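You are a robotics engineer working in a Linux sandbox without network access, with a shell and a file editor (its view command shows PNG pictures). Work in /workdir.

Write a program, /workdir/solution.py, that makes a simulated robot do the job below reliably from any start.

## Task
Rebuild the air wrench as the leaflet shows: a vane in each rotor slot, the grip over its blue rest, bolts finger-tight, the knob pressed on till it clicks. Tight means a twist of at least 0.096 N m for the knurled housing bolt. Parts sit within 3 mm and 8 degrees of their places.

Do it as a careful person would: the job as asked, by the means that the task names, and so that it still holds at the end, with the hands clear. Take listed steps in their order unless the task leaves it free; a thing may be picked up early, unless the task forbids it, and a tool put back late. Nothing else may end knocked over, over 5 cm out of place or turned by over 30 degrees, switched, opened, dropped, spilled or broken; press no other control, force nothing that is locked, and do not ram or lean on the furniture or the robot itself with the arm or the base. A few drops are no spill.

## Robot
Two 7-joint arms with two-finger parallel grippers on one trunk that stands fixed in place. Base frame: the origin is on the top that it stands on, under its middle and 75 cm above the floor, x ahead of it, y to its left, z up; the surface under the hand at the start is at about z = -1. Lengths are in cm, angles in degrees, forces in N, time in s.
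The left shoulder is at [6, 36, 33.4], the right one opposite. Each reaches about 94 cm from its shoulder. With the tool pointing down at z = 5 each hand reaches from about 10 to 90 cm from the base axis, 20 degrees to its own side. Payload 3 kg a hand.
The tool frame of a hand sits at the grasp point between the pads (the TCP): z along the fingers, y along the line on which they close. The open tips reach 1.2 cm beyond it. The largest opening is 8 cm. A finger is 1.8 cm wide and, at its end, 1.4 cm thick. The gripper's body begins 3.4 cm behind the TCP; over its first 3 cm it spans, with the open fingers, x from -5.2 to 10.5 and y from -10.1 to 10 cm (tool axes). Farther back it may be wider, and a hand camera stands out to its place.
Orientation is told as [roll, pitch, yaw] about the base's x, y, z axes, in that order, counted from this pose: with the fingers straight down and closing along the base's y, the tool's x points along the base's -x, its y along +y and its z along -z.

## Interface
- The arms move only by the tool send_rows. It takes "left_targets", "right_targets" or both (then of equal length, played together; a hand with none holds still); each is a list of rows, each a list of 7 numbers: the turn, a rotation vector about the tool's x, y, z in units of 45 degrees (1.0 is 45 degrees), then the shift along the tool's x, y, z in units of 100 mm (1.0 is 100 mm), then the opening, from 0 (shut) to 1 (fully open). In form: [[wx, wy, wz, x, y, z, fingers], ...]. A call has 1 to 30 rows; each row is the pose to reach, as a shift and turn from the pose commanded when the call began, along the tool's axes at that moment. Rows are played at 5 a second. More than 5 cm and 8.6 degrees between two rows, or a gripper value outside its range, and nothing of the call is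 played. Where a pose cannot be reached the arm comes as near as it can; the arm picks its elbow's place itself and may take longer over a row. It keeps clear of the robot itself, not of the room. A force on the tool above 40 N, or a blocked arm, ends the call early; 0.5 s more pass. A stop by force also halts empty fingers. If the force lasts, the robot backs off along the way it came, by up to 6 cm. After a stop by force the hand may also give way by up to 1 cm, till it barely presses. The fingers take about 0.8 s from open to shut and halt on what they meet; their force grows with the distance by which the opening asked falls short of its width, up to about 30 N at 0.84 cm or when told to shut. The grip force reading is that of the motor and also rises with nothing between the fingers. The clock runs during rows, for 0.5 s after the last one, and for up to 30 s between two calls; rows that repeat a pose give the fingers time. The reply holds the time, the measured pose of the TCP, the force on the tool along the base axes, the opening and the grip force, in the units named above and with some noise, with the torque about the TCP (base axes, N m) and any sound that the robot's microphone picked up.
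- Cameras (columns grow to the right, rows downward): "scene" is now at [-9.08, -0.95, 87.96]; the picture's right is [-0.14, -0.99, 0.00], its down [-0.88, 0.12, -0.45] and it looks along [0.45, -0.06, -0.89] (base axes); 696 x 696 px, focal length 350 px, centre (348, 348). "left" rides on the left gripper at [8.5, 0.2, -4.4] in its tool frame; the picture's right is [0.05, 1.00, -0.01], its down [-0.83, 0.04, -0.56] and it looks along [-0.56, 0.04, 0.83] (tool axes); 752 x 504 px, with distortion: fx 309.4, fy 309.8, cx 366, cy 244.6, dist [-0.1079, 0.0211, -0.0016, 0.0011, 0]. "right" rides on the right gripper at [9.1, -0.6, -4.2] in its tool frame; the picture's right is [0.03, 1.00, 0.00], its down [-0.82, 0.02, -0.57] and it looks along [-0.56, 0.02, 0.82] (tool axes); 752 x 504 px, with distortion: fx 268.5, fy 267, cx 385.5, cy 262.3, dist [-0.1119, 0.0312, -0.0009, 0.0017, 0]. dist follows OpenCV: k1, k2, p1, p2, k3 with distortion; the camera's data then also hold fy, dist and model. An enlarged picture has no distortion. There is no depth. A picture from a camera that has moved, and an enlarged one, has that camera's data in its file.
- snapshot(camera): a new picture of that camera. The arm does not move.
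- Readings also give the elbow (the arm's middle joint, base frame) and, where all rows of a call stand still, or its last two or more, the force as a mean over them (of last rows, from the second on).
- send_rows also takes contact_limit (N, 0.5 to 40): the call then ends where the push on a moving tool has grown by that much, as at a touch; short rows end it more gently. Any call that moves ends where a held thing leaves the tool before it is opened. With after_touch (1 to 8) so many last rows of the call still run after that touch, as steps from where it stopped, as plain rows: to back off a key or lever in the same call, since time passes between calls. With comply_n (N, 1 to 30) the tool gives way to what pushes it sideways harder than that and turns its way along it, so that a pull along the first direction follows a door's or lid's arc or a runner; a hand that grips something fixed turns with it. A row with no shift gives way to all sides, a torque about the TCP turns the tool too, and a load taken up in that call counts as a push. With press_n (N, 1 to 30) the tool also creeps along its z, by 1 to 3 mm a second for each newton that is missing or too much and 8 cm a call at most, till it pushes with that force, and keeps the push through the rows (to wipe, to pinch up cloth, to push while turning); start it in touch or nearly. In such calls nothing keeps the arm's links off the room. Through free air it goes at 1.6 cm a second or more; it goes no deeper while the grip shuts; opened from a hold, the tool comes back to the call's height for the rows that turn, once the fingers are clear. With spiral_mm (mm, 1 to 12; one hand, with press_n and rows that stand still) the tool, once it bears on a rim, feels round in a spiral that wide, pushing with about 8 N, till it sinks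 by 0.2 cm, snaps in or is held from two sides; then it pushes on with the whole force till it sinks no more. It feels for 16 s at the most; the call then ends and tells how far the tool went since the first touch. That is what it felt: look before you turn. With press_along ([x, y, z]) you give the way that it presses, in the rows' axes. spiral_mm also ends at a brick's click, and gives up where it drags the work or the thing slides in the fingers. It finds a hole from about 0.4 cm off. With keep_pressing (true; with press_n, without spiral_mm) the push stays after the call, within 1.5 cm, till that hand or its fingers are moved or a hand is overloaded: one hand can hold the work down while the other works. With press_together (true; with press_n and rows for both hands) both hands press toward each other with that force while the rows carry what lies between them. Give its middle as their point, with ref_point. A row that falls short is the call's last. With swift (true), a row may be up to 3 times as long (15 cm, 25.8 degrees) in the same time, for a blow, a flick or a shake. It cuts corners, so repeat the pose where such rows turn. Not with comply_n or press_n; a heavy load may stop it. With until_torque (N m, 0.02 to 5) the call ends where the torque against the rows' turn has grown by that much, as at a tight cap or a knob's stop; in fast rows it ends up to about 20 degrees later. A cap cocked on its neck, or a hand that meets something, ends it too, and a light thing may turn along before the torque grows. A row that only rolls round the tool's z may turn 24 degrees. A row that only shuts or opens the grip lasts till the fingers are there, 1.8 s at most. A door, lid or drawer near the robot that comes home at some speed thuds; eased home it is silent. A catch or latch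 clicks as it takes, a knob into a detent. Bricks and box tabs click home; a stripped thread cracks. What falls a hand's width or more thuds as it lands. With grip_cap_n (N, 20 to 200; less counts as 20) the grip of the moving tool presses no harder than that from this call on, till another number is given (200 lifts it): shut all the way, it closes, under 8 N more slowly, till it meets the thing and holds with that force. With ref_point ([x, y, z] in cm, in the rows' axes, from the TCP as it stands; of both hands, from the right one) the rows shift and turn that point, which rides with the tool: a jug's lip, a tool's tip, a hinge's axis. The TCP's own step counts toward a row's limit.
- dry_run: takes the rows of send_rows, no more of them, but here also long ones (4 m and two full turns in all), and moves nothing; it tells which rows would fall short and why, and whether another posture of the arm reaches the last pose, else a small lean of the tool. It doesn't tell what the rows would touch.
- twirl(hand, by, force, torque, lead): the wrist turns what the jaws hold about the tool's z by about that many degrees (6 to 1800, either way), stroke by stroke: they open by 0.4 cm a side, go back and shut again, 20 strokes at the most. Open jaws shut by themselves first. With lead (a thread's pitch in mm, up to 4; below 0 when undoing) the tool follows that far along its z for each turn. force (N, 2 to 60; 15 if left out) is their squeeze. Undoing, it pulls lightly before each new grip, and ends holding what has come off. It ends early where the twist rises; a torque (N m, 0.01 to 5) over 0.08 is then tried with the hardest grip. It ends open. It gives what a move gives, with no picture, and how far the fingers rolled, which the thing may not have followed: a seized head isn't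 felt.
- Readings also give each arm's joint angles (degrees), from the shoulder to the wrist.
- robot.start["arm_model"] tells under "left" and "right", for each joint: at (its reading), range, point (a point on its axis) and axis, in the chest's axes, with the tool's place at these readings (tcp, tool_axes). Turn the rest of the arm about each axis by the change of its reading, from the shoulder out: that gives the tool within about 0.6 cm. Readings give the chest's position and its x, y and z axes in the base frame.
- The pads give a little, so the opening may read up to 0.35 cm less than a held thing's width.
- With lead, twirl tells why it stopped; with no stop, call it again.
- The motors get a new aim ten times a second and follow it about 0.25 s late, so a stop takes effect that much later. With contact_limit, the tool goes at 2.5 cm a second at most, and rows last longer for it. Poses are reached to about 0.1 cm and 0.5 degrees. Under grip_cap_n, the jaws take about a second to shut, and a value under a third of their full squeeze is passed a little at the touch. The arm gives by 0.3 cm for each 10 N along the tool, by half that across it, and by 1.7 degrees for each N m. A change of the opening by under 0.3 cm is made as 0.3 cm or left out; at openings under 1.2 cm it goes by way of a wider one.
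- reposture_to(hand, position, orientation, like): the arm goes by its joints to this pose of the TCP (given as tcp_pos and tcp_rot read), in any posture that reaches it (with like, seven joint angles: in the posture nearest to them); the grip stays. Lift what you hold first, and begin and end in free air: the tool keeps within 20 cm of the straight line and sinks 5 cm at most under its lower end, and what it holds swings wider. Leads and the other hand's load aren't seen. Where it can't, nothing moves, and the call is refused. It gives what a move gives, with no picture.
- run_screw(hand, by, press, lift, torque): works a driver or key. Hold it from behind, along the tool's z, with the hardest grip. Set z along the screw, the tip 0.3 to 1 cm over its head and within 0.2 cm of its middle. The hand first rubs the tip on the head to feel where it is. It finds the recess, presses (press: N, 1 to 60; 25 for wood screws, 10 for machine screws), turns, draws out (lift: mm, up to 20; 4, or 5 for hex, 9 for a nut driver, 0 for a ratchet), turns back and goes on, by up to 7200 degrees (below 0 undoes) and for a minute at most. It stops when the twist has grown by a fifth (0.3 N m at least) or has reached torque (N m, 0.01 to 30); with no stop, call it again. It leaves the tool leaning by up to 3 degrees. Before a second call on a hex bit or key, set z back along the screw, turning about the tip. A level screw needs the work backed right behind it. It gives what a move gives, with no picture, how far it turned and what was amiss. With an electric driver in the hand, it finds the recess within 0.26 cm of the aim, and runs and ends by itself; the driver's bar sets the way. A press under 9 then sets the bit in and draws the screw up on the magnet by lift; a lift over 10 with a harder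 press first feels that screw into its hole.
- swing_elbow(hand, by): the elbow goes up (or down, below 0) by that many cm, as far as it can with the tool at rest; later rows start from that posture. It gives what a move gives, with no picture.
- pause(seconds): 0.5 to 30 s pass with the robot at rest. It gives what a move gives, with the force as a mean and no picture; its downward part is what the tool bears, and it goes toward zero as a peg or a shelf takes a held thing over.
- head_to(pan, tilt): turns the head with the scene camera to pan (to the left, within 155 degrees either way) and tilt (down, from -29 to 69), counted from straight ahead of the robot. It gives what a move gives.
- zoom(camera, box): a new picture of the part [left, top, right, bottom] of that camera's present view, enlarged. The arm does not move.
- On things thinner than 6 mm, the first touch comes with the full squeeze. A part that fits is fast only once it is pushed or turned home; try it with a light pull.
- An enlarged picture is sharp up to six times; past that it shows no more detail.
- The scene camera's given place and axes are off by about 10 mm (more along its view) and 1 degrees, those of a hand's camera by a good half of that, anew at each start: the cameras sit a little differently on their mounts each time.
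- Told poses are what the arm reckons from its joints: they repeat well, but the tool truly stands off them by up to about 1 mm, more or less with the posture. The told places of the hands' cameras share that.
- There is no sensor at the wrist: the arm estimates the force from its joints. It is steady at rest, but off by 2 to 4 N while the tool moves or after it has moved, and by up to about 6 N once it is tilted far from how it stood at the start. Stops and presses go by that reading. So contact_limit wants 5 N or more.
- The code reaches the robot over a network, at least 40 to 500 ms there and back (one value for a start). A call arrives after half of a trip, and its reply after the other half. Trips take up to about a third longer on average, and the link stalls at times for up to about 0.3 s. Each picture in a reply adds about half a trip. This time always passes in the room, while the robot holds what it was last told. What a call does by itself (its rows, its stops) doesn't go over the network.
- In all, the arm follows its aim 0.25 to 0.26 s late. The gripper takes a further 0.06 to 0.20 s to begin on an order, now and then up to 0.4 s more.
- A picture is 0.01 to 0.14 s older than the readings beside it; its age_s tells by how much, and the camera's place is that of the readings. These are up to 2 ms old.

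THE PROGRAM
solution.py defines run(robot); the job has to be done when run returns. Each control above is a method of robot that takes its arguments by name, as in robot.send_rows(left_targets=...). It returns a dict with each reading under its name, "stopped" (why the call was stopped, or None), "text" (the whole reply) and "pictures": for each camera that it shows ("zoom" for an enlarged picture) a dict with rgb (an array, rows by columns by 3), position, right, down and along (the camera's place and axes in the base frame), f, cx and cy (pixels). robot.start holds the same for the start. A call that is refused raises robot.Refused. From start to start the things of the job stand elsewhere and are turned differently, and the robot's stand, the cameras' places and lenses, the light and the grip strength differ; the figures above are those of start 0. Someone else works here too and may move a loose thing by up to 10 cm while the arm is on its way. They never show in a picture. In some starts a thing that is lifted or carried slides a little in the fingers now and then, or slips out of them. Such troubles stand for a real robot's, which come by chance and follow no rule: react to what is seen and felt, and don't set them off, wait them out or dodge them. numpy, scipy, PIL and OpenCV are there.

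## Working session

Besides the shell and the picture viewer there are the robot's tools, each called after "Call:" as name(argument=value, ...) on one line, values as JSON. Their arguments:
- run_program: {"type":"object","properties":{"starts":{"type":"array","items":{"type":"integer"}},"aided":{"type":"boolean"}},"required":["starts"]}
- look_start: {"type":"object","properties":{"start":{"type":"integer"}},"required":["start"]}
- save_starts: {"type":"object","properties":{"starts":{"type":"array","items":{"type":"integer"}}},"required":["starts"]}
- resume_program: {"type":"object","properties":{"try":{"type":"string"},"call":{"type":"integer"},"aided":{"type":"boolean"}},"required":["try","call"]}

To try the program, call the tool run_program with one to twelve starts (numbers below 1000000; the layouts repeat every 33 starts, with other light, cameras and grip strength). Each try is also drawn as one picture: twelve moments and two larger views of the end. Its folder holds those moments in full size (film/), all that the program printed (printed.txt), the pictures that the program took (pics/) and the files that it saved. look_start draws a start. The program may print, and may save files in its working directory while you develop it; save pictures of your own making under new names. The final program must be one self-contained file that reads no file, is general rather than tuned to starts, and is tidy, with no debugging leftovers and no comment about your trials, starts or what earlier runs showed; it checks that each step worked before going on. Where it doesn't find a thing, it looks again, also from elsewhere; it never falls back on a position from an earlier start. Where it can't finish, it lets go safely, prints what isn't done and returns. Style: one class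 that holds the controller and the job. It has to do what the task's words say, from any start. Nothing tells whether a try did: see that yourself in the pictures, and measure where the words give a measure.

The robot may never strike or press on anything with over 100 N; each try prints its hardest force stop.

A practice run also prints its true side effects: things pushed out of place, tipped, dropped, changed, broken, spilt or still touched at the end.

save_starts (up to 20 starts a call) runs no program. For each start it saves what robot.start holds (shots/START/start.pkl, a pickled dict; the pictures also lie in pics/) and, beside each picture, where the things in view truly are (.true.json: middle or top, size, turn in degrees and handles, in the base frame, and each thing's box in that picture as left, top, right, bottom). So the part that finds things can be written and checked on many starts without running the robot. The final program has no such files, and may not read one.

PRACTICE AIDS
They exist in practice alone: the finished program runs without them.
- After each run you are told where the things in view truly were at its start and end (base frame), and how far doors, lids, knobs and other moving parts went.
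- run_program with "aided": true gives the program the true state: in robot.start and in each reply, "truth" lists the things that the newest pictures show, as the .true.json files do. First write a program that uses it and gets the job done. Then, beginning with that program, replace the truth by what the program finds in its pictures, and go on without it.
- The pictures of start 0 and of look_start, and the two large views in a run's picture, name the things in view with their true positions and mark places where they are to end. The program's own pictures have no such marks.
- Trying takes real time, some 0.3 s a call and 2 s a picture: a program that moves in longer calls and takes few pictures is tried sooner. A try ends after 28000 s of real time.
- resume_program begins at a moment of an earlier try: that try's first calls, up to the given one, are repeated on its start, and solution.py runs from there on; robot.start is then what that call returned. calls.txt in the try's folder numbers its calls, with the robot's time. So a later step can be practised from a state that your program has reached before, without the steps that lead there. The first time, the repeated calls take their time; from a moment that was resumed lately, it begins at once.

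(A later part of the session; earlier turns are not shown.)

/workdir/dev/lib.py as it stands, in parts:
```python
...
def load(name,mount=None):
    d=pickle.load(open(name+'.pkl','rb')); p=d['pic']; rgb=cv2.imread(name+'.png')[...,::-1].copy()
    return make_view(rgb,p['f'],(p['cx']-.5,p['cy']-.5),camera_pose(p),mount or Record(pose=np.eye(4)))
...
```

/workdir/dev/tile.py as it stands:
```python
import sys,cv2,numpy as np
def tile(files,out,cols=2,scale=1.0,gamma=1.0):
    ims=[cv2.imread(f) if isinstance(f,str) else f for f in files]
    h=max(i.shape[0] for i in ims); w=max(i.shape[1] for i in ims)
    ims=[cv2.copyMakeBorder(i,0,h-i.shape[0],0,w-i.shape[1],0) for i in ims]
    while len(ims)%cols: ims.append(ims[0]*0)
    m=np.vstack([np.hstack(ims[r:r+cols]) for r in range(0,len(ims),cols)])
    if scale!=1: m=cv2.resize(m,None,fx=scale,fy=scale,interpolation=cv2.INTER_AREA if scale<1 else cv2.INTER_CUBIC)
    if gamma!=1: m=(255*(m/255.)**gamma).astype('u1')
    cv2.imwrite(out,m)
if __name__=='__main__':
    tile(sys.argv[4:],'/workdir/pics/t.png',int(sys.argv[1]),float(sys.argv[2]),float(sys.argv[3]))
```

View /workdir/pics/t.png

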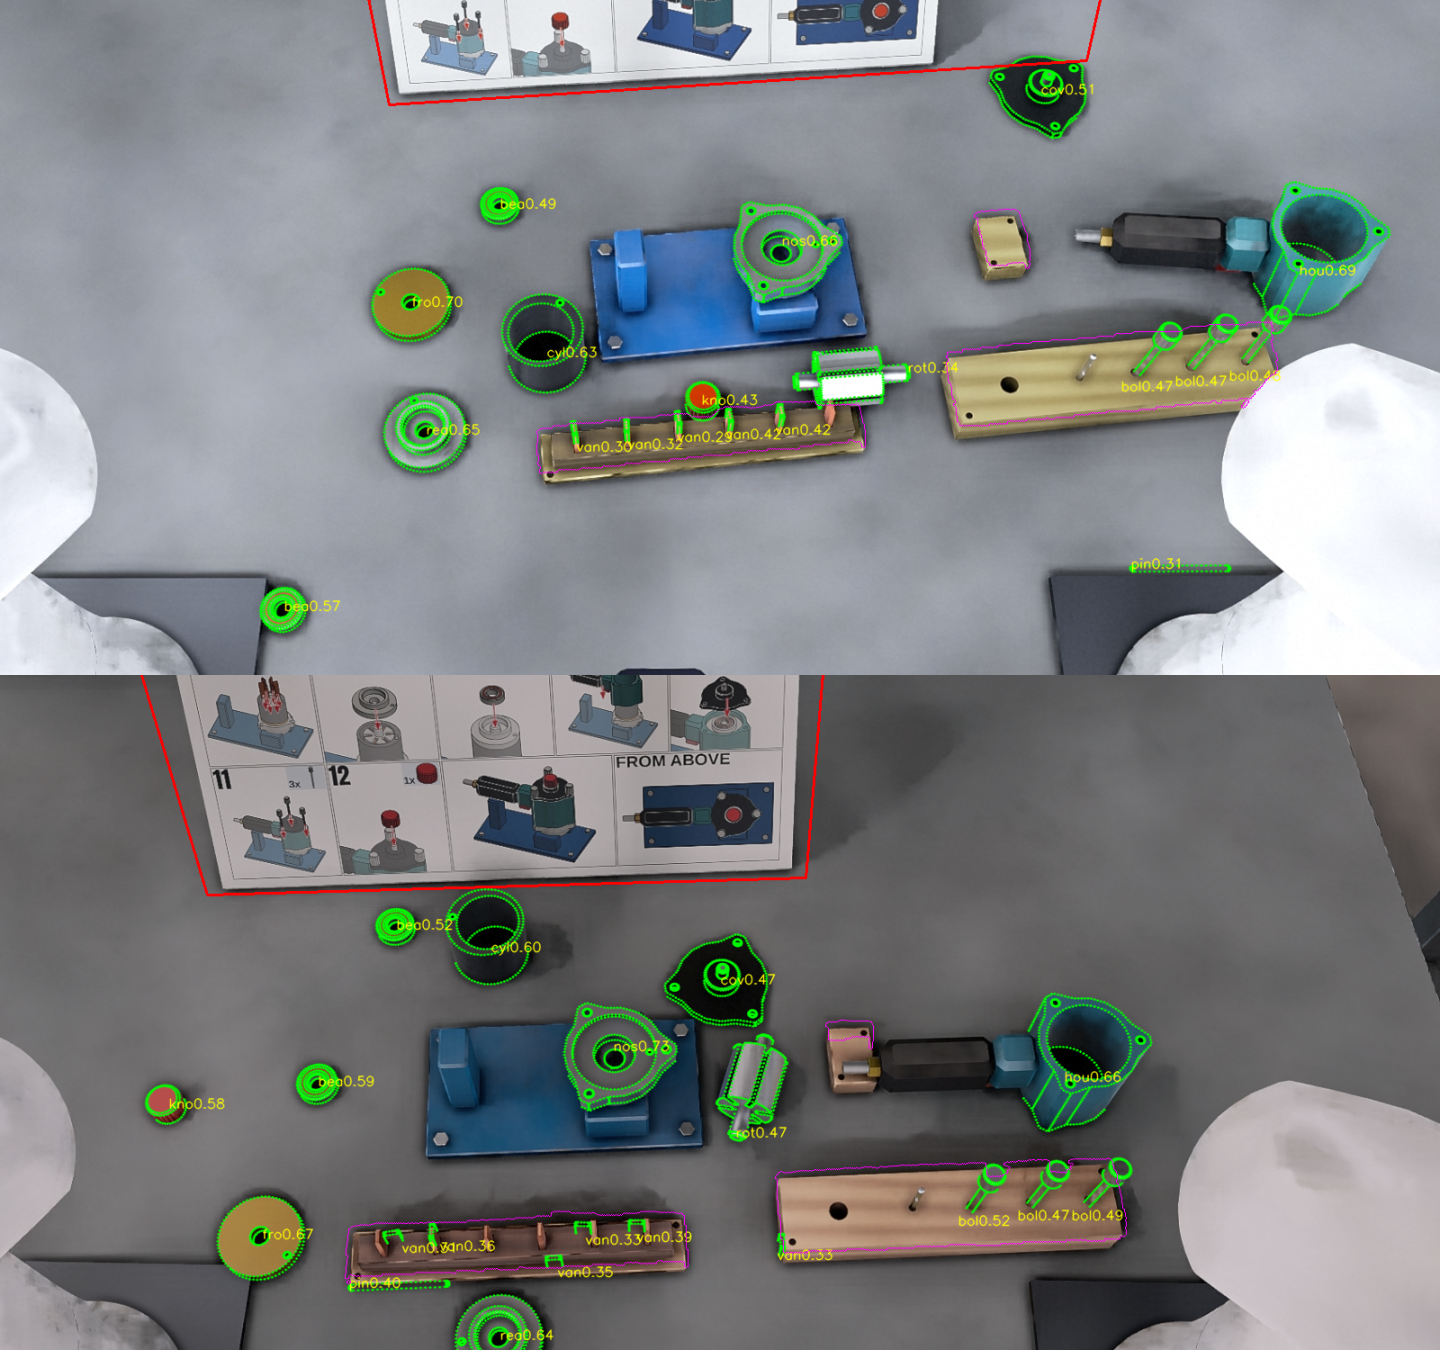

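```bash
cd /workdir; df -h . | tail -1; du -sh runs; ls runs/010_start0/pics | head -8; cat runs/010_start0/pics/$(ls runs/010_start0/pics | grep json | sed -n 5p) | tr -d ' \n' | cut -c1-600; echo; python3 -c "
import pickle
d=pickle.load(open('shots/3/start.pkl','rb')); print([k for k in d]); print({k:v for k,v in d['pictures']['left'].items() if k!='rgb'}); print({k:v for k,v in d['pictures']['scene'].items() if k!='rgb'})
for i in range(20):
    d=pickle.load(open(f'shots/{i}/start.pkl','rb')); print([round(x) for x in d['left_tcp_pos']+d['right_tcp_pos']],[round(d['pictures'][c]['f']) for c in('scene','left','right')],end='; ')
"; tail -5 runs/010_start0/calls.txt | cut -c1-200
```

```text
/dev/vda        252G  1.8G   80G   3% /
279M	runs
000_left.json
000_left.png
000_right.json
000_right.png
000_scene.json
000_scene.png
006_zoom.json
006_zoom.png
{"position":[47.1,4.53,14.01],"right":[-0.9996,-0.0293,0.0009],"down":[-0.0237,0.827,0.5618],"along":[-0.0172,0.5615,-0.8274],"f":2121.7,"cx":380.3,"cy":234.1,"age_s":0.075}

['stopped', 'text', 'clock', 'left_tcp_pos', 'left_tcp_rot', 'left_ft_force', 'left_wrist_torque', 'left_finger_gap', 'left_gripper_force', 'left_joint angles', 'left_elbow', 'right_tcp_pos', 'right_tcp_rot', 'right_ft_force', 'right_wrist_torque', 'right_finger_gap', 'right_gripper_force', 'right_joint angles', 'right_elbow', 'chest position', 'chest axes', 'head pan, tilt', 'pictures', 'arm_model']
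{'position': array([39.55, 46.61, 32.39]), 'right': array([0.0728, 0.997 , 0.027 ]), 'down': array([ 0.7743, -0.0736,  0.6284]), 'along': array([ 0.6285, -0.0249, -0.7774]), 'f': 266.3, 'cx': 377.5, 'cy': 261.1, 'fy': 266.6, 'dist': array([-1.015e-01,  3.270e-02,  1.000e-04,  2.100e-03,  0.000e+00]), 'model': 'radial', 'age_s': 0.034}
{'position': array([-9.55,  0.85, 87.58]), 'right': array([ 0.1316, -0.9913,  0.    ]), 'down': array([-0.908 , -0.1205, -0.4013]), 'along': array([ 0.3978,  0.0528, -0.9159]), 'f': 290.8, 'cx': 348.0, 'cy': 348.0, 'age_s': 0.045}
[66, 17, 28, 51, -32, 33] [350, 309, 268]; [53, 24, 35, 55, -22, 32] [317, 240, 274]; [55, 12, 33, 57, -30, 32] [292, 242, 258]; [48, 47, 28, 48, 3, 35] [291, 266, 367]; [51, 22, 27, 61, -28, 27] [289, 289, 262]; [50, 45, 30, 55, -5, 30] [347, 256, 286]; [58, 12, 29, 55, -33, 30] [271, 236, 289]; [48, 22, 32, 61, -22, 30] [276, 258, 235]; [52, 38, 32, 56, -7, 30] [354, 276, 279]; [55, 7, 36, 57, -33, 32] [261, 302, 386]; [55, 4, 34, 49, -34, 31] [296, 270, 292]; [46, 49, 37, 48, 2, 30] [270, 272, 262]; [45, 34, 35, 64, -16, 32] [296, 286, 296]; [55, 23, 28, 53, -20, 32] [361, 264, 250]; [54, 30, 36, 58, -16, 34] [342, 297, 285]; [52, 37, 33, 64, -12, 31] [294, 321, 288]; [50, 44, 31, 65, -14, 32] [352, 265, 272]; [49, 38, 36, 53, -11, 28] [327, 263, 301]; [49, 46, 28, 59, 4, 27] [297, 335, 266]; [56, 15, 36, 46, -24, 30] [293, 283, 275]; 42 105.9 s send_rows
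43 110.8 s send_rows
44 112.7 s send_rows
45 114.0 s send_rows
46 115.3 s send_rows
```

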